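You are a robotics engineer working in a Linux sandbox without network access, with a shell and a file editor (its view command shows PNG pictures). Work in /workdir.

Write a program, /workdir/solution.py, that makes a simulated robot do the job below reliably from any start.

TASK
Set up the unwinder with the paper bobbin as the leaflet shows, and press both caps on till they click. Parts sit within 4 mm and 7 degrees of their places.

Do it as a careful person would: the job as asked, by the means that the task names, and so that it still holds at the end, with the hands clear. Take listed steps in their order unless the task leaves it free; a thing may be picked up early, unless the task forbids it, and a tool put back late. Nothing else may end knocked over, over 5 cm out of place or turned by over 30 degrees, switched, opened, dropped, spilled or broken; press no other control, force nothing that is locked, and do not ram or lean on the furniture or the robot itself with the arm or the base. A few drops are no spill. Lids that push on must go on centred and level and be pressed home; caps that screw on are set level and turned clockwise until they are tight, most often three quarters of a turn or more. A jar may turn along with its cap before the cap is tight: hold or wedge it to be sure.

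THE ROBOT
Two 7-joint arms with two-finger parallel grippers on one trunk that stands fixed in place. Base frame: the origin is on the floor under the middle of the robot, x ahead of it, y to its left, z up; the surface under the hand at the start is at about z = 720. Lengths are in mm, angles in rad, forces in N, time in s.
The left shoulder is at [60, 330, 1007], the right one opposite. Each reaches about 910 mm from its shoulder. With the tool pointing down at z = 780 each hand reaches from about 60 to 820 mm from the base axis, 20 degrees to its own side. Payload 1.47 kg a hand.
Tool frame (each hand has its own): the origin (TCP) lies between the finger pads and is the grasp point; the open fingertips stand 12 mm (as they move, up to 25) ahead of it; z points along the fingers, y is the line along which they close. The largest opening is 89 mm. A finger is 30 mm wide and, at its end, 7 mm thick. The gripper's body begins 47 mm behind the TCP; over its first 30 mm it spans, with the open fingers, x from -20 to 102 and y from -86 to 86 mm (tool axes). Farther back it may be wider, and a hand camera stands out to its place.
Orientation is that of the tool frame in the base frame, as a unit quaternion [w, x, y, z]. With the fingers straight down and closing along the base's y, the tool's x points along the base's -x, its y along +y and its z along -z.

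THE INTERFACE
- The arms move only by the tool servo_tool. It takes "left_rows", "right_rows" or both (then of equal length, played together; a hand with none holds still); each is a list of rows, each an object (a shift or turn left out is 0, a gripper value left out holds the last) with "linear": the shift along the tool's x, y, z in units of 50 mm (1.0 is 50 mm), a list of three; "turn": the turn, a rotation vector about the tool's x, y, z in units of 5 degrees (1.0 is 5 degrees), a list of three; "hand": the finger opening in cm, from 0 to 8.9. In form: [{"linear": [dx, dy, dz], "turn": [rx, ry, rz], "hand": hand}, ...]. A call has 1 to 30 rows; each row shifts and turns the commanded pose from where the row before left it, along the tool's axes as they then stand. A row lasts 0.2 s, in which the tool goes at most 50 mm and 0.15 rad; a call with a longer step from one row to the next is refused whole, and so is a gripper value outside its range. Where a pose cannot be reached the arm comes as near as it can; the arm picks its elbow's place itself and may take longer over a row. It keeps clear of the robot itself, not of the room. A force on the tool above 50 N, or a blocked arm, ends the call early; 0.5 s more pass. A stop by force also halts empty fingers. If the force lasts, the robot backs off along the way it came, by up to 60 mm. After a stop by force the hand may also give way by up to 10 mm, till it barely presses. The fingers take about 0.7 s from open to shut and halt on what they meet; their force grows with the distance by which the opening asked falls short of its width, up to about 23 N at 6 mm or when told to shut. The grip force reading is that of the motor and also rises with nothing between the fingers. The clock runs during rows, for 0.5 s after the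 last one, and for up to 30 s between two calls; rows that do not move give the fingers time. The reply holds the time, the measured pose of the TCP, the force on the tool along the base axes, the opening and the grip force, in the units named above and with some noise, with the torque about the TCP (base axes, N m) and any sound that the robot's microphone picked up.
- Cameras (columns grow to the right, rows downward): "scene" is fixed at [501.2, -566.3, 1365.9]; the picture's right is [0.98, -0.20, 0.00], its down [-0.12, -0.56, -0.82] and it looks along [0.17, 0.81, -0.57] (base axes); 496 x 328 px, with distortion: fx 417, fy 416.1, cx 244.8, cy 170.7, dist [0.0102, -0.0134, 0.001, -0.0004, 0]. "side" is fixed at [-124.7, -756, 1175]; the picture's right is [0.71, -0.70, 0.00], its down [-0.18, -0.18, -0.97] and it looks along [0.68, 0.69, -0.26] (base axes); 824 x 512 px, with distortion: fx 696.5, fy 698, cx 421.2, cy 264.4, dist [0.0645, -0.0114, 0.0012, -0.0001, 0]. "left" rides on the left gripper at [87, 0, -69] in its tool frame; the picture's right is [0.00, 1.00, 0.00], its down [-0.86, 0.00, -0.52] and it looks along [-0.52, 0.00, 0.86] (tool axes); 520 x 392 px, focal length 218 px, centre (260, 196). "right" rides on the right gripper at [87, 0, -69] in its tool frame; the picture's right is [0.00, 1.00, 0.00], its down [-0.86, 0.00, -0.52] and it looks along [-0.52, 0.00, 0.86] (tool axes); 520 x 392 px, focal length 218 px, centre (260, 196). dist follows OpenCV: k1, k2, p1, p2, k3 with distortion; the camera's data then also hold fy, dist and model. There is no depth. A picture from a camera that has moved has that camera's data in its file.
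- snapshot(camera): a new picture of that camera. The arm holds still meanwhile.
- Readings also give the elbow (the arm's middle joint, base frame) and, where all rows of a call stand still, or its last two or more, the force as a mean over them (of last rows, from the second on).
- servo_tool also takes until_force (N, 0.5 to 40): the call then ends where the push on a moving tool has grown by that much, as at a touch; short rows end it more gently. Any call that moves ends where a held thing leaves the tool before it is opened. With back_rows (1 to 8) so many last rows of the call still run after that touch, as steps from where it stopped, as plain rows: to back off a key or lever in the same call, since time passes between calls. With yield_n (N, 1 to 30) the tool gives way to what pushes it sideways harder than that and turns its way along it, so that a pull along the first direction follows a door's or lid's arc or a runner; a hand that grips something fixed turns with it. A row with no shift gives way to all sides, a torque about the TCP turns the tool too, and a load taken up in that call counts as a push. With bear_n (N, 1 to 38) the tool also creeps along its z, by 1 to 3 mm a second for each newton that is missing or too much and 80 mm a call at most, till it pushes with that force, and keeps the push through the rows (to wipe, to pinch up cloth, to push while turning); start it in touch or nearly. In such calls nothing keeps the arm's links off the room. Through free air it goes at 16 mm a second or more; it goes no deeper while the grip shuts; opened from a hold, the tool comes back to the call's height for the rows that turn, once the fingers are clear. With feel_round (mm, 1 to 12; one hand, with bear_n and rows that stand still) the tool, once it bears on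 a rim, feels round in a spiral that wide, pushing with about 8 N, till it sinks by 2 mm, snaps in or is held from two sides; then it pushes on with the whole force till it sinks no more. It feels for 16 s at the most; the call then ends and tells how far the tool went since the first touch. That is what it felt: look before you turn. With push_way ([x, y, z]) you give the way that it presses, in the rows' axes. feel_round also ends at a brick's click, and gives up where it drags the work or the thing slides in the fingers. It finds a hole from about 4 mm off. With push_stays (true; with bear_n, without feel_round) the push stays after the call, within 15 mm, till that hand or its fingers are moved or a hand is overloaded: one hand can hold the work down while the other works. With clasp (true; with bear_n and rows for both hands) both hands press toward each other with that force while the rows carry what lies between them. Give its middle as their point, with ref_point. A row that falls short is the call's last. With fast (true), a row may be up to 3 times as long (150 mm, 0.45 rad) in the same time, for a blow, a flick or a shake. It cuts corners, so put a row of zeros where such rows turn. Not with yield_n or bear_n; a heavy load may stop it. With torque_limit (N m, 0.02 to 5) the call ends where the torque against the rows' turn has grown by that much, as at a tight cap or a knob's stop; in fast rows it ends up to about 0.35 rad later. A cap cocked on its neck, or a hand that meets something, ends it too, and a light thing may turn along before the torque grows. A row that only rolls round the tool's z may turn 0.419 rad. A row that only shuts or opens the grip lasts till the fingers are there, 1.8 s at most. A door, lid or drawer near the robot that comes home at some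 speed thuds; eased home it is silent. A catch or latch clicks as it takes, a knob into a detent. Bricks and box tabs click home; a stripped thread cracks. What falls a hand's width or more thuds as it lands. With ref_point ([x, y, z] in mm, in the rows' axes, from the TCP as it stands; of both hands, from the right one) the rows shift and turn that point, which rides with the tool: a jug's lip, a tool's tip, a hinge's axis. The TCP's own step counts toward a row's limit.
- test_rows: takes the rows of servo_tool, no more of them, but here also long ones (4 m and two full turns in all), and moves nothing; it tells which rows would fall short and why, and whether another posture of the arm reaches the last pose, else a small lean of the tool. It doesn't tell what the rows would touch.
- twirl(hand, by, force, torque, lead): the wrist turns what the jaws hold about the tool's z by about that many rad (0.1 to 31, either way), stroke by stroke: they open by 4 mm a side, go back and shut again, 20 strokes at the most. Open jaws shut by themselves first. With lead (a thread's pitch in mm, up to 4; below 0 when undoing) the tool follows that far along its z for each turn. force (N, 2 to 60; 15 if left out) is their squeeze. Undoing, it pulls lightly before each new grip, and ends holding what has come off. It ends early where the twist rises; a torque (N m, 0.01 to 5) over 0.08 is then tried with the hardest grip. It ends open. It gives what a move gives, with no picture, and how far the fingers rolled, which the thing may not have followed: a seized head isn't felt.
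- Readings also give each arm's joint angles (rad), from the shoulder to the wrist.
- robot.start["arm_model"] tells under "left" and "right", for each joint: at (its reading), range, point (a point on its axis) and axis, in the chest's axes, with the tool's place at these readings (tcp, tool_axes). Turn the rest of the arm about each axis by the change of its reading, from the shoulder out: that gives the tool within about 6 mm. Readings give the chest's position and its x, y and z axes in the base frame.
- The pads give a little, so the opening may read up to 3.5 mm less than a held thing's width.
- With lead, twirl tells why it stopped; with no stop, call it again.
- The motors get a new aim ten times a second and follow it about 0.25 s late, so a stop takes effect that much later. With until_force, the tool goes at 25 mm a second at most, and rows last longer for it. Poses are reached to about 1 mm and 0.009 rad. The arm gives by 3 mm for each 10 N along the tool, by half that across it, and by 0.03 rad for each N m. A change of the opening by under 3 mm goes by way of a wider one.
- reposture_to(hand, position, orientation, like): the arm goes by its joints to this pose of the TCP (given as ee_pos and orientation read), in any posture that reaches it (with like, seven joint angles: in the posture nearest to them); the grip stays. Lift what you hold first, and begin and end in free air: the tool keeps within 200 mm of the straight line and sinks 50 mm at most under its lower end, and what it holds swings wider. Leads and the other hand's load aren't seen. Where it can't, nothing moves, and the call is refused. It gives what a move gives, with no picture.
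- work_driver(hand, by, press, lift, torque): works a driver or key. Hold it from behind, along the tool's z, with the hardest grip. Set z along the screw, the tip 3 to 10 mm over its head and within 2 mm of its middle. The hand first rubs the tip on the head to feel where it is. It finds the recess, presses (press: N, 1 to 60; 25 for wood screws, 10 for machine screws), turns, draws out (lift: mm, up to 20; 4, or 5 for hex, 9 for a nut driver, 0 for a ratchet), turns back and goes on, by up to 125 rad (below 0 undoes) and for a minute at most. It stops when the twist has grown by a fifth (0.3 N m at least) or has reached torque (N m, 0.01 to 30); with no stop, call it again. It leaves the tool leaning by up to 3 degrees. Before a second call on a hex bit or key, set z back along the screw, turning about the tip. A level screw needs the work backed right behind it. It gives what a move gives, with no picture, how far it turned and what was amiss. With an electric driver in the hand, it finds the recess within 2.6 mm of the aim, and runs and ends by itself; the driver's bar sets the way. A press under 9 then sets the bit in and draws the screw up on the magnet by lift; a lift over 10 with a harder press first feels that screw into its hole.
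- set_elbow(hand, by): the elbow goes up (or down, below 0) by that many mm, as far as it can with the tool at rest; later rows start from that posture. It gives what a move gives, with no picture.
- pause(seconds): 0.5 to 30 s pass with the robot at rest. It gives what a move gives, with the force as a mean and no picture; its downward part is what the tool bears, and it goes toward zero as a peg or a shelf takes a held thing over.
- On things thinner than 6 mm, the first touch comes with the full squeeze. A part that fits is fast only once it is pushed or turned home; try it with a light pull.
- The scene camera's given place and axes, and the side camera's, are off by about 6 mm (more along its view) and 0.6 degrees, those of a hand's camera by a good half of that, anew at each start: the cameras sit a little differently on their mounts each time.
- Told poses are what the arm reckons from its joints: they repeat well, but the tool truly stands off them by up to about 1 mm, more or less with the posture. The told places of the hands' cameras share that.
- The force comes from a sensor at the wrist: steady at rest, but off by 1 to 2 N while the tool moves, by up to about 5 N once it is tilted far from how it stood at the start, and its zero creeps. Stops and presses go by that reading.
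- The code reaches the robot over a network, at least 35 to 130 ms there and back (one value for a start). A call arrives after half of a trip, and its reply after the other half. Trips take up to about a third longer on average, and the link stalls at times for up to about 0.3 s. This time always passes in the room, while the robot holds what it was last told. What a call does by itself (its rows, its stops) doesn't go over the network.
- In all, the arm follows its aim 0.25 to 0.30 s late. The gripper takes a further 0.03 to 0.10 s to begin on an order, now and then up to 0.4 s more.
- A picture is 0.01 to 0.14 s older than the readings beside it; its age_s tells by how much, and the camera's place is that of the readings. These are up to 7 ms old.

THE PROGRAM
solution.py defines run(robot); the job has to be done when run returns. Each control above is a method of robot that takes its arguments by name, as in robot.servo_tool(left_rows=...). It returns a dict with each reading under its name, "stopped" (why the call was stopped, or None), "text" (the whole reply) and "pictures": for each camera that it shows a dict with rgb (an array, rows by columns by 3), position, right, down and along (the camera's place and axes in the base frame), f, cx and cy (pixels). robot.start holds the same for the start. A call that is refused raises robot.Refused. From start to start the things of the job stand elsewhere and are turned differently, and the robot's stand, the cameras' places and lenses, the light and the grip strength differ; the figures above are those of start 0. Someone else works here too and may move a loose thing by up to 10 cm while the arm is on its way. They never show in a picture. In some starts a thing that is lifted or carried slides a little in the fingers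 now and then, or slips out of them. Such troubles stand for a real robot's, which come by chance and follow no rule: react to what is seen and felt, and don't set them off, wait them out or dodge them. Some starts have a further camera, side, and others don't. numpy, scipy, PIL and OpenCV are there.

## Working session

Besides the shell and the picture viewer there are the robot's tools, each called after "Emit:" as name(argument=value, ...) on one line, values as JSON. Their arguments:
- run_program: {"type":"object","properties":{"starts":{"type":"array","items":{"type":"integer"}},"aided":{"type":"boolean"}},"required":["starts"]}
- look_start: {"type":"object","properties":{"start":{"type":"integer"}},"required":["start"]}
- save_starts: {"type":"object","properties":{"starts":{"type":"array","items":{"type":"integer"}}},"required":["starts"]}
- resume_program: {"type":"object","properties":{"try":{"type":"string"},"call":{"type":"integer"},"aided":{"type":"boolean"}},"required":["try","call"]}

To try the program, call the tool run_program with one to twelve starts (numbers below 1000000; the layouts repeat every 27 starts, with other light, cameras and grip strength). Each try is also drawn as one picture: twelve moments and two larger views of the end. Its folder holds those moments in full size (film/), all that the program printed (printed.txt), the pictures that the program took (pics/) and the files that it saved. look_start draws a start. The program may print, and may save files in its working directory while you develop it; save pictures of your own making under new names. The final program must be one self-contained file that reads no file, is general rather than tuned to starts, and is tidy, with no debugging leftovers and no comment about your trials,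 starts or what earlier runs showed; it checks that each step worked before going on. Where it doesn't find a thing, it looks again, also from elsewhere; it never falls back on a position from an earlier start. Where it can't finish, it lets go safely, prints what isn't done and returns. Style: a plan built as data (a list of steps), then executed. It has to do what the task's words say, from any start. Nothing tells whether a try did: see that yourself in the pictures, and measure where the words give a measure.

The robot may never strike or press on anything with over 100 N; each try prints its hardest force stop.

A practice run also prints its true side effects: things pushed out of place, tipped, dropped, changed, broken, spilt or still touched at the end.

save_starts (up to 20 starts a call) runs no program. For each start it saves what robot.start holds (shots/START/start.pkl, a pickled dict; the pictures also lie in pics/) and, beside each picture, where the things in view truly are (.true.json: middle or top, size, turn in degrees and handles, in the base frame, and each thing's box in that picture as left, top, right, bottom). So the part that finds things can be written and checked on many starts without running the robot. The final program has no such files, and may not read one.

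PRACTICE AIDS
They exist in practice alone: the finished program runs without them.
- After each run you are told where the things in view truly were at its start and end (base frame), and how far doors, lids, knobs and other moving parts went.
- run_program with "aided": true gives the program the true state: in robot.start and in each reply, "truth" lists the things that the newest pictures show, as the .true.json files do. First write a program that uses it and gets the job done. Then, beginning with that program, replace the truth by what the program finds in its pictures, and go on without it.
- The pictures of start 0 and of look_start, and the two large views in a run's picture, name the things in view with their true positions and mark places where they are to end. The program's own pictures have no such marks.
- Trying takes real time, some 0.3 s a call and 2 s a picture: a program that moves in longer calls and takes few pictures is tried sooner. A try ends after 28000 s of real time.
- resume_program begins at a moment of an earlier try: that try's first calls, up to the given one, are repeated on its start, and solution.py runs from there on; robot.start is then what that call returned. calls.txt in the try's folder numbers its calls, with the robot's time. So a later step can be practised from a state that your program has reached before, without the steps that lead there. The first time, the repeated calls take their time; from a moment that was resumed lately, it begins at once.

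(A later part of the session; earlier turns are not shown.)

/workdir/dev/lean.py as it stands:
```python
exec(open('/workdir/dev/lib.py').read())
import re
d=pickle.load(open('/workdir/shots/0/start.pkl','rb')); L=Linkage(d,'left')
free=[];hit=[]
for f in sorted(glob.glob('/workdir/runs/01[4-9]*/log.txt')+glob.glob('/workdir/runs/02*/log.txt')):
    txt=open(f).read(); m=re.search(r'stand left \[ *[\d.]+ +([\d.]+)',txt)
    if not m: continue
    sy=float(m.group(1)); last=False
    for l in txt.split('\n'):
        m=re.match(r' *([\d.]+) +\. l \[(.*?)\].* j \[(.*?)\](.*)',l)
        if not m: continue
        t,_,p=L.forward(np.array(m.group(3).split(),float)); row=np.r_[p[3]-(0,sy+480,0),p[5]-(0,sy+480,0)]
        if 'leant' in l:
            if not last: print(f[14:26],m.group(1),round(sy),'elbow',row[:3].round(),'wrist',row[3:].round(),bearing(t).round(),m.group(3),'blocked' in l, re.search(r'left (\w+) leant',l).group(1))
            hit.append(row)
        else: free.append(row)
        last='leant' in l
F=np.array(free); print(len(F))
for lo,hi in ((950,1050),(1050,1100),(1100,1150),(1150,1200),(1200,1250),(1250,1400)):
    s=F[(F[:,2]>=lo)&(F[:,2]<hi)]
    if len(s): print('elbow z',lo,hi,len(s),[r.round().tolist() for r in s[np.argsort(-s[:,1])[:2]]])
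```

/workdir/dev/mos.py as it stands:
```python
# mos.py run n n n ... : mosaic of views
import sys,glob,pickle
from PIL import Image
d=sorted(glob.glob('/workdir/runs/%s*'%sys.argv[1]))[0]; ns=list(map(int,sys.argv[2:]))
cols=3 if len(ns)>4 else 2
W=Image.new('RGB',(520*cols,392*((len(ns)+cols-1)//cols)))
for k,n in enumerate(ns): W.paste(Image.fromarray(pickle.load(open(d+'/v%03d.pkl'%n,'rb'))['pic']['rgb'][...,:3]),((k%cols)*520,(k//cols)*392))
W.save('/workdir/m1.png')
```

Emit:
run_program(starts=[212,213,214,215,216,217,218,219,220,221,222,223])

```text
start 212: the program ran to its end; ended at 495 s after 281 calls; force stops 0; side effects: none; picture: runs/028_start212/film.png
truly, at the start (base frame, mm): brake disc middle [661.0, 404.0, 752.0], turned -154.0 degrees; side flange middle [731.0, 477.0, 787.0], turned -154.0 degrees; wooden hub middle [586.0, -46.0, 746.0], turned -132.0 degrees; paper bobbin middle [711.0, -82.0, 777.0], turned -132.0 degrees; side flange middle [761.0, 414.0, 787.0], turned -154.0 degrees; guide roller middle [611.0, 380.0, 740.0], turned -154.0 degrees; axle cap middle [620.0, -138.0, 742.0], turned 67.0 degrees; pin cap middle [557.0, -121.0, 738.0], turned -61.0 degrees; bobbin cradle middle [651.0, -98.0, 730.0], turned -104.0 degrees
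truly, at the end (base frame, mm): brake disc middle [705.0, 201.0, 825.0], turned -2.0 degrees; side flange middle [705.0, 138.0, 825.0], turned 180.0 degrees; wooden hub middle [705.0, 165.0, 824.0], turned 0.0 degrees; paper bobbin middle [705.0, 166.0, 823.0], turned 0.0 degrees; side flange middle [705.0, 192.0, 825.0], turned 0.0 degrees; guide roller middle [613.0, 165.0, 782.0], turned 0.0 degrees; axle cap middle [705.0, 122.0, 825.0], turned 0.0 degrees; pin cap middle [613.0, 125.0, 782.0], turned 0.0 degrees; orange packet middle [655.0, -400.0, 728.0], turned -6.0 degrees

start 213: the program ran to its end; ended at 817 s after 442 calls; force stops 0; side effects: none; picture: runs/028_start213/film.png
truly, at the start (base frame, mm): brake disc middle [628.0, 253.0, 752.0], turned -167.0 degrees; side flange middle [713.0, 308.0, 787.0], turned -167.0 degrees; wooden hub middle [602.0, -137.0, 746.0], turned -100.0 degrees; paper bobbin middle [727.0, -100.0, 777.0], turned -100.0 degrees; side flange middle [729.0, 240.0, 787.0], turned -167.0 degrees; guide roller middle [575.0, 240.0, 740.0], turned -167.0 degrees; axle cap middle [680.0, -196.0, 742.0], turned 100.0 degrees; pin cap middle [618.0, -216.0, 738.0], turned -29.0 degrees
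truly, at the end (base frame, mm): brake disc middle [705.0, 51.0, 824.0], turned -180.0 degrees; side flange middle [705.0, -12.0, 824.0], turned -180.0 degrees; wooden hub middle [705.0, 15.0, 824.0], turned 0.0 degrees; paper bobbin middle [705.0, 16.0, 823.0], turned -180.0 degrees; side flange middle [705.0, 42.0, 825.0], turned 0.0 degrees; guide roller middle [613.0, 15.0, 782.0], turned 0.0 degrees; axle cap middle [705.0, -28.0, 825.0], turned 0.0 degrees; pin cap middle [613.0, -25.0, 782.0], turned 0.0 degrees; flange rack middle [672.0, 263.0, 739.0], turned -77.0 degrees
truly, parts that move: brown mailer left inner wall turns from 90 (shut) to 0 (open) degrees: 0 at the start, 0 to 0 on the way, 0 at the end; brown mailer left wall top turns from 90 (shut) to 0 (open) degrees: 0 at the start, 0 to 0 on the way, 0 at the end; brown mailer left outer wall turns from 90 (shut) to 0 (open) degrees: -0 at the start, -0 to -0 on the way, -0 at the end; brown mailer left back ear turns from 90 (shut) to 0 (open) degrees: 0 at the start, 0 to 0 on the way, 0 at the end; brown mailer left front ear turns from 90 (shut) to 0 (open) degrees: -0 at the start, -0 to -0 on the way, -0 at the end; brown mailer left lid wing turns from 90 (shut) to 0 (open) degrees: 0 at the start, 0 to 0 on the way, 0 at the end
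wooden hub: it slipped out of the fingers
axle cap: it is not between the fingers

start 214: the program ran to its end; ended at 584 s after 318 calls; force stops 0; side effects: none; picture: runs/028_start214/film.png
truly, at the start (base frame, mm): brake disc middle [694.0, 485.0, 752.0], turned 149.0 degrees; side flange middle [794.0, 466.0, 787.0], turned 149.0 degrees; wooden hub middle [695.0, 49.0, 746.0], turned -137.0 degrees; paper bobbin middle [817.0, 3.0, 777.0], turned -137.0 degrees; side flange middle [758.0, 406.0, 787.0], turned 149.0 degrees; guide roller middle [647.0, 513.0, 740.0], turned 149.0 degrees; axle cap middle [722.0, -46.0, 742.0], turned 63.0 degrees; pin cap middle [660.0, -24.0, 738.0], turned -66.0 degrees
truly, at the end (base frame, mm): brake disc middle [705.0, 201.0, 825.0], turned -180.0 degrees; side flange middle [705.0, 138.0, 825.0], turned 180.0 degrees; wooden hub middle [705.0, 165.0, 824.0], turned 0.0 degrees; paper bobbin middle [705.0, 166.0, 823.0], turned 180.0 degrees; side flange middle [705.0, 192.0, 825.0], turned -180.0 degrees; guide roller middle [613.0, 165.0, 782.0], turned 0.0 degrees; axle cap middle [705.0, 122.0, 825.0], turned 0.0 degrees; pin cap middle [613.0, 125.0, 782.0], turned 0.0 degrees; orange packet middle [655.0, -400.0, 728.0], turned -6.0 degrees
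pin cap: it is not between the fingers

start 215: the program ran to its end; ended at 521 s after 285 calls; force stops 0; side effects: none; picture: runs/028_start215/film.png
truly, at the start (base frame, mm): brake disc middle [708.0, 318.0, 752.0], turned -176.0 degrees; side flange middle [800.0, 359.0, 787.0], turned -176.0 degrees; wooden hub middle [558.0, -74.0, 746.0], turned -117.0 degrees; paper bobbin middle [688.0, -76.0, 777.0], turned -117.0 degrees; side flange middle [805.0, 289.0, 787.0], turned -176.0 degrees; guide roller middle [653.0, 315.0, 740.0], turned -176.0 degrees; axle cap middle [615.0, -154.0, 742.0], turned 82.0 degrees; pin cap middle [550.0, -154.0, 738.0], turned -46.0 degrees; bobbin cradle middle [634.0, -107.0, 730.0], turned -89.0 degrees
truly, at the end (base frame, mm): brake disc middle [705.0, 101.0, 824.0], turned 180.0 degrees; side flange middle [705.0, 38.0, 825.0], turned 180.0 degrees; wooden hub middle [705.0, 65.0, 824.0], turned 0.0 degrees; paper bobbin middle [705.0, 66.0, 823.0], turned 0.0 degrees; side flange middle [705.0, 92.0, 825.0], turned 0.0 degrees; guide roller middle [613.0, 65.0, 782.0], turned 0.0 degrees; axle cap middle [705.0, 22.0, 825.0], turned 0.0 degrees; pin cap middle [613.0, 25.0, 782.0], turned 0.0 degrees

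start 216: the program ran to its end; ended at 572 s after 302 calls; force stops 0; side effects: none; picture: runs/028_start216/film.png
truly, at the start (base frame, mm): brake disc middle [686.0, 424.0, 752.0], turned 151.0 degrees; side flange middle [786.0, 408.0, 787.0], turned 151.0 degrees; wooden hub middle [584.0, -7.0, 746.0], turned -107.0 degrees; paper bobbin middle [712.0, 15.0, 777.0], turned -107.0 degrees; side flange middle [752.0, 347.0, 787.0], turned 151.0 degrees; guide roller middle [638.0, 450.0, 740.0], turned 151.0 degrees; axle cap middle [654.0, -75.0, 742.0], turned 93.0 degrees; pin cap middle [590.0, -87.0, 738.0], turned -36.0 degrees; bobbin cradle middle [665.0, -26.0, 730.0], turned -78.0 degrees; flange rack middle [725.0, 402.0, 739.0], turned -119.0 degrees
truly, at the end (base frame, mm): brake disc middle [705.0, 151.0, 824.0], turned 0.0 degrees; side flange middle [705.0, 88.0, 825.0], turned 0.0 degrees; wooden hub middle [705.0, 115.0, 824.0], turned 0.0 degrees; paper bobbin middle [705.0, 116.0, 824.0], turned 0.0 degrees; side flange middle [705.0, 142.0, 825.0], turned 0.0 degrees; guide roller middle [613.0, 115.0, 782.0], turned 0.0 degrees; axle cap middle [705.0, 72.0, 825.0], turned 0.0 degrees; pin cap middle [613.0, 75.0, 782.0], turned 0.0 degrees; orange packet middle [655.0, -450.0, 728.0], turned -6.0 degrees

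start 217: the program ran to its end; ended at 553 s after 316 calls; force stops 0; side effects: none; picture: runs/028_start217/film.png
truly, at the start (base frame, mm): brake disc middle [709.0, 361.0, 752.0], turned -172.0 degrees; side flange middle [798.0, 409.0, 787.0], turned -172.0 degrees; wooden hub middle [637.0, -138.0, 746.0], turned -111.0 degrees; paper bobbin middle [767.0, -128.0, 777.0], turned -111.0 degrees; side flange middle [808.0, 340.0, 787.0], turned -172.0 degrees; guide roller middle [654.0, 354.0, 740.0], turned -172.0 degrees; axle cap middle [702.0, -212.0, 742.0], turned 88.0 degrees; pin cap middle [637.0, -219.0, 738.0], turned -40.0 degrees
truly, at the end (base frame, mm): brake disc middle [705.0, 151.0, 825.0], turned 0.0 degrees; side flange middle [705.0, 88.0, 825.0], turned -180.0 degrees; wooden hub middle [705.0, 115.0, 824.0], turned 0.0 degrees; paper bobbin middle [705.0, 116.0, 824.0], turned 0.0 degrees; side flange middle [705.0, 142.0, 825.0], turned 0.0 degrees; guide roller middle [613.0, 115.0, 782.0], turned 0.0 degrees; axle cap middle [705.0, 72.0, 825.0], turned 0.0 degrees; pin cap middle [613.0, 75.0, 782.0], turned 0.0 degrees; orange packet middle [655.0, -450.0, 728.0], turned -6.0 degrees

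start 218: the program ran to its end; ended at 698 s after 387 calls; force stops 0; side effects: none; picture: runs/028_start218/film.png
truly, at the start (base frame, mm): brake disc middle [692.0, 383.0, 752.0], turned 152.0 degrees; side flange middle [793.0, 369.0, 787.0], turned 152.0 degrees; wooden hub middle [662.0, -64.0, 746.0], turned -113.0 degrees; paper bobbin middle [791.0, -56.0, 777.0], turned -113.0 degrees; side flange middle [760.0, 307.0, 787.0], turned 152.0 degrees; guide roller middle [644.0, 409.0, 740.0], turned 152.0 degrees; axle cap middle [724.0, -139.0, 742.0], turned 87.0 degrees; pin cap middle [659.0, -144.0, 738.0], turned -42.0 degrees; bobbin cradle middle [739.0, -91.0, 730.0], turned -85.0 degrees
truly, at the end (base frame, mm): brake disc middle [705.0, 101.0, 824.0], turned 0.0 degrees; side flange middle [705.0, 38.0, 824.0], turned -1.0 degrees; wooden hub middle [705.0, 65.0, 824.0], turned 0.0 degrees; paper bobbin middle [705.0, 65.0, 823.0], turned 180.0 degrees; side flange middle [705.0, 92.0, 825.0], turned 0.0 degrees; guide roller middle [613.0, 65.0, 782.0], turned 0.0 degrees; axle cap middle [705.0, 22.0, 825.0], turned 0.0 degrees; pin cap middle [613.0, 25.0, 782.0], turned -180.0 degrees

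start 219: the program ran to its end; ended at 483 s after 266 calls; force stops 0; side effects: none; picture: runs/028_start219/film.png
truly, at the start (base frame, mm): brake disc middle [665.0, 323.0, 752.0], turned 173.0 degrees; side flange middle [764.0, 347.0, 787.0], turned 173.0 degrees; wooden hub middle [687.0, -228.0, 746.0], turned -112.0 degrees; paper bobbin middle [816.0, -219.0, 777.0], turned -112.0 degrees; side flange middle [755.0, 277.0, 787.0], turned 173.0 degrees; guide roller middle [610.0, 329.0, 740.0], turned 173.0 degrees; axle cap middle [750.0, -302.0, 742.0], turned 87.0 degrees; pin cap middle [685.0, -308.0, 738.0], turned -41.0 degrees; brown mailer left front ear middle [566.0, -747.0, 721.0], turned to -0.0 degrees (shut 90.0, open 0.0); brown mailer left inner wall middle [645.0, -678.0, 721.0], turned to 0.0 degrees (shut 90.0, open 0.0); brown mailer left wall top middle [645.0, -708.0, 721.0], turned to 0.0 degrees (shut 90.0, open 0.0); brown mailer left outer wall middle [645.0, -739.0, 721.0], turned to -0.0 degrees (shut 90.0, open 0.0); brown mailer front wall middle [565.0, -850.0, 721.0], turned to 0.0 degrees (shut 90.0, open 0.0); orange packet middle [655.0, -550.0, 728.0], turned -6.0 degrees; brown mailer middle [645.0, -850.0, 721.0], turned -90.0 degrees; brown mailer left back ear middle [723.0, -748.0, 721.0], turned to 0.0 degrees (shut 90.0, open 0.0)
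truly, at the end (base frame, mm): brake disc middle [705.0, 51.0, 824.0], turned 0.0 degrees; side flange middle [705.0, -12.0, 825.0], turned 0.0 degrees; wooden hub middle [705.0, 15.0, 825.0], turned 0.0 degrees; paper bobbin middle [705.0, 16.0, 823.0], turned 0.0 degrees; side flange middle [705.0, 42.0, 825.0], turned -179.0 degrees; guide roller middle [613.0, 15.0, 782.0], turned 0.0 degrees; axle cap middle [705.0, -28.0, 825.0], turned 0.0 degrees; pin cap middle [613.0, -25.0, 782.0], turned 0.0 degrees
truly, parts that move: brown mailer left front ear turns from 90 (shut) to 0 (open) degrees: -0 at the start, -0 to -0 on the way, -0 at the end; brown mailer left inner wall turns from 90 (shut) to 0 (open) degrees: 0 at the start, 0 to 0 on the way, 0 at the end; brown mailer left wall top turns from 90 (shut) to 0 (open) degrees: 0 at the start, 0 to 0 on the way, 0 at the end; brown mailer left outer wall turns from 90 (shut) to 0 (open) degrees: -0 at the start, -0 to -0 on the way, -0 at the end; brown mailer front wall turns from 90 (shut) to 0 (open) degrees: 0 at the start, 0 to 0 on the way, 0 at the end; brown mailer left back ear turns from 90 (shut) to 0 (open) degrees: 0 at the start, 0 to 0 on the way, 0 at the end

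start 220: the program ran to its end; ended at 493 s after 280 calls; force stops 0; side effects: none; picture: runs/028_start220/film.png
truly, at the start (base frame, mm): brake disc middle [632.0, 397.0, 752.0], turned -180.0 degrees; side flange middle [727.0, 433.0, 787.0], turned -180.0 degrees; wooden hub middle [685.0, 38.0, 746.0], turned -107.0 degrees; paper bobbin middle [813.0, 60.0, 777.0], turned -107.0 degrees; side flange middle [728.0, 363.0, 787.0], turned -180.0 degrees; guide roller middle [577.0, 397.0, 740.0], turned -180.0 degrees; axle cap middle [755.0, -30.0, 742.0], turned 93.0 degrees; pin cap middle [692.0, -42.0, 738.0], turned -35.0 degrees
truly, at the end (base frame, mm): brake disc middle [705.0, 201.0, 824.0], turned 0.0 degrees; side flange middle [705.0, 138.0, 824.0], turned 0.0 degrees; wooden hub middle [705.0, 165.0, 824.0], turned 0.0 degrees; paper bobbin middle [705.0, 166.0, 823.0], turned -180.0 degrees; side flange middle [705.0, 192.0, 825.0], turned 0.0 degrees; guide roller middle [613.0, 165.0, 782.0], turned 0.0 degrees; axle cap middle [705.0, 122.0, 825.0], turned 0.0 degrees; pin cap middle [613.0, 125.0, 782.0], turned 0.0 degrees; orange packet middle [655.0, -400.0, 728.0], turned -6.0 degrees; flange rack middle [677.0, 397.0, 739.0], turned -90.0 degrees

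start 221: the program ran to its end; ended at 512 s after 278 calls; force stops 0; side effects: none; picture: runs/028_start221/film.png
truly, at the start (base frame, mm): brake disc middle [655.0, 282.0, 752.0], turned 168.0 degrees; side flange middle [755.0, 296.0, 787.0], turned 168.0 degrees; wooden hub middle [684.0, -163.0, 746.0], turned -131.0 degrees; paper bobbin middle [810.0, -196.0, 777.0], turned -131.0 degrees; side flange middle [741.0, 227.0, 787.0], turned 168.0 degrees; guide roller middle [601.0, 293.0, 740.0], turned 168.0 degrees; axle cap middle [720.0, -254.0, 742.0], turned 69.0 degrees; pin cap middle [657.0, -239.0, 738.0], turned -60.0 degrees
truly, at the end (base frame, mm): brake disc middle [705.0, 51.0, 824.0], turned 0.0 degrees; side flange middle [705.0, -12.0, 825.0], turned 180.0 degrees; wooden hub middle [705.0, 15.0, 825.0], turned 0.0 degrees; paper bobbin middle [705.0, 16.0, 823.0], turned 0.0 degrees; side flange middle [705.0, 42.0, 825.0], turned 0.0 degrees; guide roller middle [613.0, 15.0, 782.0], turned 0.0 degrees; axle cap middle [705.0, -28.0, 825.0], turned 0.0 degrees; pin cap middle [613.0, -25.0, 782.0], turned 0.0 degrees

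start 222: the program ran to its end; ended at 472 s after 268 calls; force stops 0; side effects: none; picture: runs/028_start222/film.png
truly, at the start (base frame, mm): brake disc middle [661.0, 222.0, 752.0], turned -170.0 degrees; side flange middle [749.0, 273.0, 787.0], turned -170.0 degrees; wooden hub middle [624.0, -204.0, 746.0], turned -119.0 degrees; paper bobbin middle [754.0, -211.0, 777.0], turned -119.0 degrees; side flange middle [761.0, 204.0, 787.0], turned -170.0 degrees; guide roller middle [607.0, 213.0, 740.0], turned -170.0 degrees; axle cap middle [678.0, -286.0, 742.0], turned 80.0 degrees; pin cap middle [613.0, -284.0, 738.0], turned -48.0 degrees
truly, at the end (base frame, mm): brake disc middle [705.0, 51.0, 825.0], turned 180.0 degrees; side flange middle [705.0, -12.0, 824.0], turned 0.0 degrees; wooden hub middle [705.0, 15.0, 825.0], turned 0.0 degrees; paper bobbin middle [705.0, 16.0, 823.0], turned -180.0 degrees; side flange middle [705.0, 42.0, 825.0], turned 0.0 degrees; guide roller middle [613.0, 15.0, 782.0], turned 0.0 degrees; axle cap middle [705.0, -28.0, 825.0], turned 0.0 degrees; pin cap middle [613.0, -25.0, 782.0], turned 0.0 degrees
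truly, parts that move: brown mailer left inner wall turns from 90 (shut) to 0 (open) degrees: 0 at the start, 0 to 0 on the way, 0 at the end

start 223: the program ran to its end; ended at 481 s after 266 calls; force stops 0; side effects: none; picture: runs/028_start223/film.png
truly, at the start (base frame, mm): brake disc middle [654.0, 305.0, 752.0], turned -176.0 degrees; side flange middle [746.0, 348.0, 787.0], turned -176.0 degrees; wooden hub middle [630.0, -81.0, 746.0], turned -131.0 degrees; paper bobbin middle [756.0, -115.0, 777.0], turned -131.0 degrees; side flange middle [751.0, 278.0, 787.0], turned -176.0 degrees; guide roller middle [599.0, 301.0, 740.0], turned -176.0 degrees; axle cap middle [666.0, -173.0, 742.0], turned 68.0 degrees; pin cap middle [603.0, -157.0, 738.0], turned -60.0 degrees
truly, at the end (base frame, mm): brake disc middle [705.0, 101.0, 824.0], turned 0.0 degrees; side flange middle [705.0, 38.0, 825.0], turned 180.0 degrees; wooden hub middle [705.0, 65.0, 825.0], turned 0.0 degrees; paper bobbin middle [705.0, 66.0, 823.0], turned 0.0 degrees; side flange middle [705.0, 92.0, 825.0], turned 0.0 degrees; guide roller middle [613.0, 65.0, 782.0], turned 0.0 degrees; axle cap middle [705.0, 22.0, 825.0], turned 0.0 degrees; pin cap middle [613.0, 25.0, 782.0], turned 0.0 degrees
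```

```bash
cd /workdir; for s in 218 216 217; do echo == $s; W=150 dev/lg 028_start$s | grep -v "enter\|slide\|route\|gripped\|in hand\|hollow\|snap\|heard\| \. " ; done; python3 dev/lean.py 028 2>&1 | tail -12
```

```text
== 218
  20.5 stand left [705.4 107.4 720.4   0.1] [-0.6 -1.3  5.5] 0.93
  38.5 stand right [706.2 106.2 720.5  -0.1] [-1.6 -0.8  1.5] 0.9
  44.3   cand wooden hub (([662. , -57.4, 745.7,   6.4]), 0.34) (([ 720.8, -145.2,  745.7,    5.8]), 0.14)
  44.3   cand paper bobbin (([792. , -56.4, 778. ,   4.6]), 0.53) (([ 677.9, -146.9,  778. ,    5.4]), 0.09)
  44.3   cand axle cap (([ 724.3, -139. ,  742.8,    8.7]), 0.72) (([744.6,  83.8, 742.8,  -0.6]), 0.07)
  44.3   cand pin cap (([ 659. , -143.9,  738.3,    4.7]), 0.73)
  53.1   cand brake disc (([692.5, 383.6, 751.7, -27.8]), 0.75) (([751.3, 158.8, 751.7, -55.2]), 0.04)
  53.1   cand side flange (([792.8, 370.3, 787.7, -27.8]), 0.75) (([760.5, 308.2, 787.7, -27.6]), 0.71)
  53.1   cand guide roller (([643.8, 409.2, 739.9, -27.8]), 0.88) (([655.8, 432.2, 739.9, -27.2]), 0.32)
  61.9 hover brake disc left [ -7.  -13.3 -27.8] 25 [692.4 383.4 751.7 -28.1  -0. ] [-0.  -0.2 -0. ] [-0.   0.  -0.3] 0.72 true [nan nan nan] (0, 0, 0
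 107.9 seated brake disc [-0.4 -0.8 -0. ] [ 0.3 -0.  -0.9] 0.67
 115.4 hover side flange left [-11.6 -22.2 -27.6] 25 [760.  307.9 787.6 -28.2   0. ] [-0.5 -0.4 -0.1] [-0.   0.  -0.7] 0.63 true [nan nan nan] (0, 0, 
 157.4 seated side flange [-0.3 -0.8 -0.2] [-0.2 -0.  -0.1] 0.87
 170.2 hover wooden hub right [  0.    0.  -83.6] 25 [661.8 -64.  745.7   5.6  -0. ] [-0.2 -6.6 -0. ] [-0.   0.  -0.8] 0.34 true [nan nan nan] (0, 0, 
 205.7 seated wooden hub [-1.  -0.2 -0.7] [-1.  0. -1.] 0.8
 214.9 hover paper bobbin right [  2.  -24.9   4.6] 25 [791.9 -56.7 778.1   5.2  -0. ] [-0.1 -0.3  0.1] [-0.  -0.   0.6] 0.55 true [nan nan nan] (0, 0
 243.2 seated paper bobbin [ -0.6 -18.5  -0.3] [ 0.1  0.  -0.3] 0.81
 256.6 push [-0.3 -0.8  1.1]
 258.8 seated paper bobbin [-1.1 -1.4 -1.1] [-1.2 -0.   0.1] 0.79
 271.3 hover side flange left [-11.7 -22.1 -27.8] 25 [792.7 369.6 787.6 -27.9  -0. ] [-0.1 -0.7 -0.1] [-0.   0.  -0.1] 0.68 true [nan nan nan] (0, 0, 
 303.1 not arrived [-0.9 -2.6  2.2] [ 0.2 -0.3 -0.1]
 305.6 seated side flange [  0.  -15.5  -0.1] [-2.1  0.  -0. ] 0.58
 318.3 push [-0.4  0.9 -0.6]
 320.5 seated side flange [-0.6 -1.3 -0.2] [-0.4  0.   0. ] 0.93
 333.7 hover axle cap right [  4.9   0.8 -81.3] 25 [ 724.1 -137.5  740.4    5.9    3.7] [-0.2  1.5 -2.4] [ 3.7 -0.1 -2.9] 0.47 true [nan nan nan] (0, 
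 436.6 not arrived [-2.8  1.1 -0.3] [-0.1  0.6  0.2]
 439.0 seated axle cap [-0.2 -0.2 -0.4] [ 3.3 -0.   0.7] 0.64
 452.3 hover guide roller left [   0.    -0.  -117.8] 25 [643.8 408.9 739.9 -27.8  -0. ] [-0.  -0.3  0. ] [-0.  0. -0.] 0.85 true [nan nan nan] (0, 0,
 495.4 seated guide roller [-0.1 -1.  -0.1] [-0.5 -0.  -0.1] 0.9
 508.2 hover pin cap right [ -0.   -0.  -85.3] 25 [ 658.1 -142.4  738.3   -2.2   -0. ] [-1.   1.4  0. ] [ 0.  -0.  -6.9] 0.0 true [nan nan nan] (0, 0,
 536.2 examine pin cap 4 [ 658.  -148.3  738.3 -178.3   -0. ] 0.0 true [nan nan nan] None [0.0, -0.02, 0.0, 0.03]
 541.4   cand pin cap (([731.6, -87.4, 732. , 165.1,  82.4]), 0.78)
 566.4 examine pin cap 4 [729.7 -89.3 735.9 144.7  90. ] 0.58 true [nan nan nan] None [0.45, 0.25, 0.29, 0.04]
 580.6 spots -300 81 8
 586.1 hover pin cap right [ -3.2 -34.9  -5.3] 0.0 [729.7 -89.2 735.8 178.9  90. ] [-0.   0.  -0.1] [-0.  0. -0.] 0.71 true [nan nan nan] (0, 0, 0)
 607.0 down [ 0.6  0.4 -0.3] [ 0.  -1.1  0.5]
 641.0 examine pin cap 4 [ 693.1 -180.3  730.5  179.2   -0. ] 0.8 true [nan nan nan] None [0.0, 0.04, 0.0, 0.02]
 656.8 hover pin cap right [ 0.  -0.  89.2] 25 [ 693.1 -180.3  730.5 -179.7    0. ] [-0.1  0.  -0. ] [0.  0.  1.1] 0.79 true [nan nan nan] (0, 0, 0)
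 691.3 seated pin cap [-0.1 -0.3 -0.1] [ 0.8 -0.  -0. ] 0.78
== 216
  21.0 stand left [704.8 156.1 719.6  -0. ] [-1.6  2.3 -6.8] 0.9
  39.0 stand right [705.2 156.5 720.6   0.1] [ 0.   0.1 -2.9] 0.9
  44.7   cand wooden hub (([584. ,  -6.1, 745.7,  12. ]), 0.34) (([579.9, -96.9, 745.8,  11.7]), 0.2)
  44.7   cand paper bobbin (([712.4,  14.9, 777.9,  11.7]), 0.62) (([717.4, -69.3, 778. ,  11.5]), 0.11)
  44.7   cand axle cap (([654.3, -74.4, 742.8,  14.5]), 0.75) (([723. ,   9.9, 742.8, -41.1]), 0.1)
  44.7   cand pin cap (([590.2, -86.7, 738.3,  10.7]), 0.78)
  53.4   cand brake disc (([685.6, 422.9, 751.7, -29.4]), 0.77) (([609.7, 224.2, 751.7,  51.8]), 0.11)
  53.4   cand side flange (([751.6, 346.5, 787.7, -28.7]), 0.73) (([784.9, 407.7, 787.7, -28.7]), 0.65)
  53.4   cand guide roller (([637.3, 449.3, 739.9, -29.1]), 0.86) (([650.2, 472.8, 739.9, -28.5]), 0.29)
  61.2 hover brake disc left [-12.3 -21.8 -29.4] 25 [685.6 422.5 751.7 -28.6   0. ] [-0.1 -0.4  0. ] [0.  0.  0.8] 0.54 true [nan nan nan] (0, 0, 0)
 107.8 seated brake disc [-0.3 -0.5 -0. ] [-0.1  0.  -0.3] 0.69
 115.3 hover side flange left [-12.  -21.9 -28.7] 25 [751.6 346.2 787.6 -29.2  -0. ] [-0.1 -0.4 -0.1] [-0.   0.  -0.5] 0.59 true [nan nan nan] (0, 0, 
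 156.1 seated side flange [ 0.1 -1.3 -0.1] [-0.4 -0.  -0.3] 0.85
 189.8 spots -30 1 8
 195.4 hover paper bobbin left [  3.  -14.7  11.7] 0.0 [711.7  14.2 777.9  11.5   0. ] [-0.7 -0.7 -0. ] [ 0.  -0.  -0.2] 0.41 true [nan nan nan] (0, 0
 220.1 down [ 0.4 -0.2 -0.6] [ 0.3 -0.2 -2.7]
 245.6 examine paper bobbin 4 [652.2 285.8 769.7   0.4   0. ] 0.8 true [nan nan nan] None 
 264.8 hover wooden hub right [  0.   0. -78.] 35 [584.5  -6.7 745.8  11.7  -0. ] [ 0.5 -0.6  0. ] [-0.   0.  -0.3] 0.35 true [nan nan nan] (0, 0, 0)
 301.3 seated wooden hub [-0.5 -0.4 -0.5] [-0.4 -0.  -0.3] 0.82
 314.5 hover paper bobbin left [  0.1 -15.    0.4] 25 [652.5 285.6 770.   -0.    0. ] [ 0.3 -0.2  0.3] [ 0.  -0.  -0.4] 0.63 true [nan nan nan] (0, 0,
 349.3 seated paper bobbin [ -0.3 -19.1  -0.9] [-0.2 -0.   0. ] 0.79
 363.2 push [-0.2  0.3  0.3]
 365.4 seated paper bobbin [-0.5 -1.5 -0.6] [-1.4 -0.  -0.2] 0.61
 373.0 hover side flange left [-12.  -21.9 -28.7] 25 [785.7 407.4 785.8 -28.8  -0.1] [ 0.8 -0.3 -1.9] [-0.1  0.  -0.1] 0.61 true [nan nan nan] (0, 0, 
 404.9 not arrived [ 0.1 -2.6  1.9] [ 0.3 -0.1 -0.2]
 407.3 seated side flange [  0.2 -14.2  -0.3] [-0.2  0.  -0.7] 0.54
 420.0 push [-0.6  0.6 -0.1]
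 422.2 seated side flange [-0.5 -1.4 -0.3] [0.1 0.  0.4] 0.91
 434.7 hover axle cap right [  0.    0.  -75.5] 25 [654.6 -74.5 742.8   9.7   0. ] [ 0.2 -0.1 -0. ] [-0.   0.  -4.8] 0.63 true [nan nan nan] (0, 0, 0)
 462.7 seated axle cap [-0.2 -0.6 -0.3] [2.2 0.  0.7] 0.76
 477.0 hover guide roller left [   0.    -0.  -119.1] 25 [637.2 449.2 739.9 -28.9  -0. ] [-0. -0. -0.] [-0.  -0.   0.2] 0.84 true [nan nan nan] (0, 0,
 520.2 seated guide roller [-0.2 -0.8 -0.2] [-0.6  0.  -0. ] 0.91
 534.1 hover pin cap right [ -0.   -0.  -79.3] 25 [590.3 -86.  738.3   8.2   0. ] [ 0.1  0.7 -0. ] [ 0.  -0.  -2.5] 0.62 true [nan nan nan] (0, 0, 0)
 564.6 seated pin cap [ 0.2 -0.9  0.1] [ 0.8 -0.   0.1] 0.67
 566.6 not arrived [-0.8 -2.4  1.1] [-0.3  0.6  0.3]
== 217
  23.1 stand left [704.  156.5 719.9   0.1] [-0.1  3.1  1.9] 0.93
  41.1 stand right [705.6 156.2 720.1  -0. ] [-0.5  0.3  2.3] 0.92
  46.6   cand wooden hub (([ 637.8, -138.5,  745.8,    7.1]), 0.57) (([ 694.1, -215.5,  745.8,  -41.1]), 0.09)
  46.6   cand paper bobbin (([ 767.1, -127.5,  777.9,    6.6]), 0.58) (([ 656.9, -186.2,  777.9,    6. ]), 0.26)
  46.6   cand axle cap (([ 701.9, -211.6,  742.8,    4.8]), 0.74) (([607.6, 122. , 742.8, -56.2]), 0.06)
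  46.6   cand pin cap (([ 636.6, -219.6,  738.3,   -9.9]), 0.57)
  55.6   cand brake disc (([707.2, 360.2, 751.7,   8. ]), 0.78) (([730.3, 233.3, 751.7, -26.4]), 0.04)
  55.6   cand side flange (([805.4, 339. , 787.7,   7.4]), 0.36) (([813.9, 409.5, 787.7,   7.8]), 0.22)
  55.6   cand guide roller (([652.5, 352.8, 739.9,   7.8]), 0.7) (([667.6, 325.5, 739.9,  33.2]), 0.08)
  64.7 hover brake disc left [  3.5 -24.8   8. ] 25 [707.8 361.1 751.7   8.    0. ] [0.6 0.9 0. ] [ 0. -0. -0.] 0.66 true [nan nan nan] (0, 0, 0)
 109.7 seated brake disc [-0.1 -0.4 -0.1] [ 0.7  0.  -0.4] 0.74
 116.8 hover side flange left [  3.2 -24.8   7.4] 25 [806.3 339.2 787.6   7.8   0. ] [ 0.9  0.2 -0.1] [0.  0.  0.4] 0.59 true [nan nan nan] (0, 0, 0)
 157.3 seated side flange [-0.2 -0.9 -0.1] [ 0.   0.  -0.8] 0.79
 169.7 hover wooden hub right [  0.    0.  -82.9] 35 [ 637.5 -138.6  745.7    7.3   -0. ] [-0.2 -0.1 -0. ] [-0.  -0.   0.2] 0.4 true [nan nan nan] (0,
 224.9 seated wooden hub [-0.7 -0.3 -0.1] [-0.2 -0.  -0.1] 0.77
 234.4 hover paper bobbin right [  2.9 -24.8   6.6] 25 [ 767.1 -127.5  778.1    6.9    0. ] [ 0.  -0.   0.1] [0.  0.  0.2] 0.71 true [nan nan nan] (0,
 263.4 seated paper bobbin [ -0.5 -18.   -1. ] [ 0.4  0.  -0.1] 0.92
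 276.4 push [-0.1 -0.5  0.8]
 278.6 seated paper bobbin [-0.6 -0.9 -0.9] [-0.8  0.   0.2] 0.64
 291.3 hover side flange left [  3.4 -24.8   7.8] 25 [796.8 408.5 787.6   7.9   0. ] [-17.   -1.   -0.1] [0.  0.  0.1] 0.7 true [nan nan nan] (0, 0, 0
 313.9 examine side flange 4 [796.9 408.6 787.6   7.9   0. ] 0.72 true [nan nan nan] None 
 331.3 hover side flange left [  3.4 -24.8   7.9] 25 [797.1 408.4 787.7   7.8   0. ] [ 0.2 -0.2  0. ] [-0.   0.  -0.1] 0.76 true [nan nan nan] (0, 0, 
 364.4 seated side flange [  0.1 -13.8  -0.3] [-0.2  0.   0.3] 0.35
 377.2 push [-1.   0.5 -0. ]
 379.4 seated side flange [-0.4 -0.6 -0.3] [-0.5 -0.  -0.1] 0.91
 391.6 hover axle cap right [ -0.   -0.  -85.2] 25 [ 701.7 -211.5  742.8    5.8    0. ] [-0.2  0.1 -0. ] [0. 0. 1.] 0.71 true [nan nan nan] (0, 0, 0)
 440.6 seated axle cap [-0.  -0.5 -0.2] [2.6 0.  1.2] 0.77
 453.6 hover guide roller left [ -0.   -0.  -82.2] 25 [653.2 353.3 739.8   8.   -0. ] [ 0.7  0.5 -0.1] [-0.  -0.   0.2] 0.72 true [nan nan nan] (0, 0,
 495.3 seated guide roller [-0.1 -0.4 -0.3] [-1.3  0.  -0.7] 0.9
 507.4 hover pin cap right [  0.   -0.  -99.9] 25 [ 637.  -218.2  738.3    7.     0. ] [ 0.4  1.5 -0. ] [ 0.   0.  16.9] 0.71 true [nan nan nan] (0, 0
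 515.4 hover pin cap right [  0.   0. -83.] 25 [ 637.1 -218.3  738.3    6.3    0. ] [ 0.1 -0.1 -0. ] [-0.   0.  -0.7] 0.6 true [nan nan nan] (0, 0, 0)
 545.8 seated pin cap [ 0.3 -0.4  0.1] [ 1.1 -0.   0.3] 0.79
026_start132 1224.6 57 elbow [  81. -197. 1304.] wrist [ 289. -136. 1027.] [ -2. -58.   2.] -0.2 -0.1 -0.1  2.8 -0.5 -0.6  0.3 True forearm
026_start132 1405.1 57 elbow [  50.  -36. 1251.] wrist [ 351.  -74. 1073.] [  3. -65.   4.]  1.2 -0.6 -1.5  2.5 -3.   0.4  2.4 True wrist
026_start132 1620.4 57 elbow [ 108. -186. 1300.] wrist [ 332.  -92. 1046.] [  1. -56.   0.] -0.2 -0.  -0.2  2.6 -0.7 -0.5  0.4 True forearm
026_start132 1737.5 57 elbow [ 110. -191. 1300.] wrist [ 342. -119. 1046.] [ -2. -57.   1.] -0.2  0.  -0.1  2.6 -0.6 -0.5  0.4 True forearm
026_start132 1952.7 57 elbow [ 110. -191. 1300.] wrist [ 342. -119. 1046.] [ -5. -56.  -6.] -0.1  0.  -0.2  2.6 -0.7 -0.5  0.4 False forearm
14815
elbow z 950 1050 21 [[290.0, -392.0, 1035.0, 565.0, -611.0, 1033.0], [290.0, -392.0, 1035.0, 565.0, -611.0, 1033.0]]
elbow z 1050 1100 168 [[342.0, -151.0, 1084.0, 536.0, -383.0, 904.0], [342.0, -151.0, 1084.0, 536.0, -383.0, 904.0]]
elbow z 1100 1150 544 [[288.0, -113.0, 1135.0, 550.0, -222.0, 927.0], [288.0, -113.0, 1135.0, 550.0, -222.0, 927.0]]
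elbow z 1150 1200 2273 [[116.0, -35.0, 1199.0, 342.0, -169.0, 966.0], [265.0, -88.0, 1188.0, 513.0, -232.0, 984.0]]
elbow z 1200 1250 5537 [[59.0, -49.0, 1221.0, 312.0, -251.0, 1355.0], [59.0, -49.0, 1221.0, 312.0, -251.0, 1355.0]]
elbow z 1250 1400 6259 [[48.0, -62.0, 1267.0, 377.0, -183.0, 1297.0], [60.0, -66.0, 1269.0, 354.0, -259.0, 1282.0]]
```

```bash
cd /workdir; W=170 dev/lg 028_start218 328 440 | grep -v "    \. r.*w [0-9.]*  *$" | head -90; python3 dev/mos.py 028_start218 $(awk '($1>=330 && $1<=345 || $1>=500 && $1<=509) && $2=="view"{print $3}' runs/028_start218/log.txt)
```

```text
 331.8    view 39
 333.7    view 40
 333.7 hover axle cap right [  4.9   0.8 -81.3] 25 [ 724.1 -137.5  740.4    5.9    3.7] [-0.2  1.5 -2.4] [ 3.7 -0.1 -2.9] 0.47 true [nan nan nan] (0, 0, 0)
 333.7 hollow [0.066, 0.023]
 342.3 gripped 32.9 30.0 [ 0.3  0.2 -0.2]
 345.7    view 41
 345.7 in hand [ 0.1 -0.   2.4] [-0.   0.  -0.1] 0.5 true [nan nan nan]
 345.7 route 1.48 0.0
 349.2    view 42
 349.2 in hand [-0.2 -0.  -3.7] [-0.   0.   0.1] 0.33 true [nan nan nan]
 353.0    . r [699.8   0.1 839.1] F [-0.7 -1.8 -0.1] w 28.9 FELT e row's line, as far along as the tool got 
 353.0 enter -84.8 [0. 0. 0.] 5 -0.16 [-0.7 -1.8 -0.1]
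 354.9    . r [700.1   0.1 839.1] F [-1.1 -2.3 -0.2] w 28.9 FELT e row's line, as far along as the tool got 
 354.9 enter -84.8 [0. 0. 0.] 9 -0.16 [-1.1 -2.3 -0.2]
 359.2    . r [700.4  -0.4 836.8] F [-0.6 -1.3 -0.2] w 28.9 FELT e row's line, as far along as the tool got 
 359.2 enter -84.8 [0.  0.  2.3] 5 -0.64 [-0.6 -1.3 -0.2]
 361.0    . r [700.1  -0.3 836.7] F [-0.8 -1.9  0. ] w 28.9 FELT e row's line, as far along as the tool got 
 361.0 enter -84.8 [0.  0.  2.3] 9 -0.53 [-0.8 -1.9  0. ]
 365.5    . r [698.4  -0.4 836.6] F [-0.3 -1.6  0.3] w 28.9 FELT e row's line, as far along as the tool got 
 365.5 enter -84.8 [2.  0.  1.2] 5 -0.57 [-0.3 -1.6  0.3]
 367.3    . r [698.2  -0.4 836.8] F [-0.9 -2.1  0. ] w 28.9 FELT e row's line, as far along as the tool got 
 367.3 enter -84.8 [2.  0.  1.2] 9 -0.53 [-0.9 -2.1  0. ]
 371.9    . r [697.8   0.  838.9] F [-0.4 -1.7 -0.1] w 28.9 FELT e row's line, as far along as the tool got 
 371.9 enter -84.8 [ 2.   0.  -1.1] 5 -0.22 [-0.4 -1.7 -0.1]
 373.8    . r [697.6   0.1 838.8] F [-0.9 -2.5  0.1] w 28.9 FELT e row's line, as far along as the tool got 
 373.8 enter -84.8 [ 2.   0.  -1.1] 9 -0.16 [-0.9 -2.5  0.1]
 378.0    . r [698.7   0.7 840.7] F [-0.6 -1.2  0.5] w 28.9 FELT e row's line, as far along as the tool got 
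 378.0 enter -84.8 [ 0.   0.  -2.3] 5 0.46 [-0.6 -1.2  0.5]
 379.9    . r [698.9   1.5 841.5] F [-1.4 -1.2  1. ] w 28.9 FELT e row's line, as far along as the tool got 
 379.9 enter -84.8 [ 0.   0.  -2.3] 9 1.16 [-1.4 -1.2  1. ]
 384.6    . r [701.8  -0.3 839.8] F [-0.3 -1.3  0. ] w 28.9 FELT e row's line, as far along as the tool got 
 384.6 enter -84.8 [-2.   0.  -1.2] 5 -0.3 [-0.3 -1.3  0. ]
 386.4    . r [701.5  -0.3 839.7] F [-0.8 -1.6  0. ] w 28.9 FELT e row's line, as far along as the tool got 
 386.4 enter -84.8 [-2.   0.  -1.2] 9 -0.39 [-0.8 -1.6  0. ]
 390.8    . r [701.9  -0.3 838.9] F [-0.6 -1.4 -0.1] w 28.9 FELT e row's line, as far along as the tool got 
 390.8 enter -84.8 [-2.   0.   1.2] 5 -0.49 [-0.6 -1.4 -0.1]
 392.8    . r [701.6  -0.1 839. ] F [-0.8 -2.5  0.4] w 28.9 FELT e row's line, as far along as the tool got 
 392.8 enter -84.8 [-2.   0.   1.2] 9 -0.42 [-0.8 -2.5  0.4]
 397.1    . r [702.2  -0.9 834.3] F [-0.4 -1.8  0.1] w 28.9 FELT e row's line, as far along as the tool got 
 397.1 enter -84.8 [0.  0.  4.6] 5 -1.06 [-0.4 -1.8  0.1]
 398.9    . r [702.2  -0.8 834.4] F [-0.5 -2.3  0.5] w 28.9 FELT e row's line, as far along as the tool got 
 398.9 enter -84.8 [0.  0.  4.6] 9 -1.02 [-0.5 -2.3  0.5]
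 403.2    . r [698.8  -0.8 834.1] F [-0.3 -1.6  0.3] w 28.9 FELT e row's line, as far along as the tool got 
 403.2 enter -84.8 [2.7 0.  3.7] 5 -0.94 [-0.3 -1.6  0.3]
 405.1    . r [699.   -0.7 834.2] F [-0.5 -2.6  0.4] w 28.9 FELT e row's line, as far along as the tool got 
 405.1 enter -84.8 [2.7 0.  3.7] 9 -0.94 [-0.5 -2.6  0.4]
 409.6    . r [696.3  -0.3 835.3] F [-0.6 -1.6  0. ] w 28.9 FELT e row's line, as far along as the tool got 
 409.6 enter -84.8 [4.4 0.  1.4] 5 -0.41 [-0.6 -1.6  0. ]
 411.5    . r [696.2  -0.2 835.3] F [-0.6 -2.   0.1] w 28.9 FELT e row's line, as far along as the tool got 
 411.5 enter -84.8 [4.4 0.  1.4] 9 -0.39 [-0.6 -2.   0.1]
 416.1    . r [695.9   0.  837.5] F [-0.7 -1.3  0. ] w 28.9 FELT e row's line, as far along as the tool got 
 416.1 enter -84.8 [ 4.4  0.  -1.4] 5 -0.19 [-0.7 -1.3  0. ]
 418.1    . r [695.8   0.2 837.6] F [-0.4 -1.9 -0.1] w 28.9 FELT e row's line, as far along as the tool got 
 418.1 enter -84.8 [ 4.4  0.  -1.4] 9 -0.16 [-0.4 -1.9 -0.1]
 423.0    . r [696.9   4.  841.9] F [2.3 0.  0.3] w 28.9 FELT e row's line, as far along as the tool got 
 423.0 enter -84.8 [ 2.7  0.  -3.7] 5 3.76 [2.3 0.  0.3]
 425.4 enter -84.8 [ 2.7  0.  -3.7] 9 5.36 [3.7 0.6 0.3]
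 427.7    . r [697.7   8.3 841.6] F [ 1.7 -1.4 -0.1] w 28.9 FELT e row's line, as far along as the tool got 
 427.7 snap axle cap 8 2.54 [ 1.7 -1.4 -0.1] False
 430.5    . r [697.6  10.2 841.6] F [ 1.  -2.6  0.2] w 28.9 FELT e row's line, as far along as the tool got 
 430.5 snap axle cap 14 0.76 [ 1.  -2.6  0.2] False
 433.9    . r [698.1  12.2 841. ] F [ 1.7 -2.   0. ] w 28.9 FELT e row's line, as far along as the tool got heard: snap
 433.9 snap axle cap 20 -1.17 [ 1.7 -2.   0. ] True
 436.6 not arrived [-2.8  1.1 -0.3] [-0.1  0.6  0.2]
 439.0    view 43
 439.0 seated axle cap [-0.2 -0.2 -0.4] [ 3.3 -0.   0.7] 0.64
```

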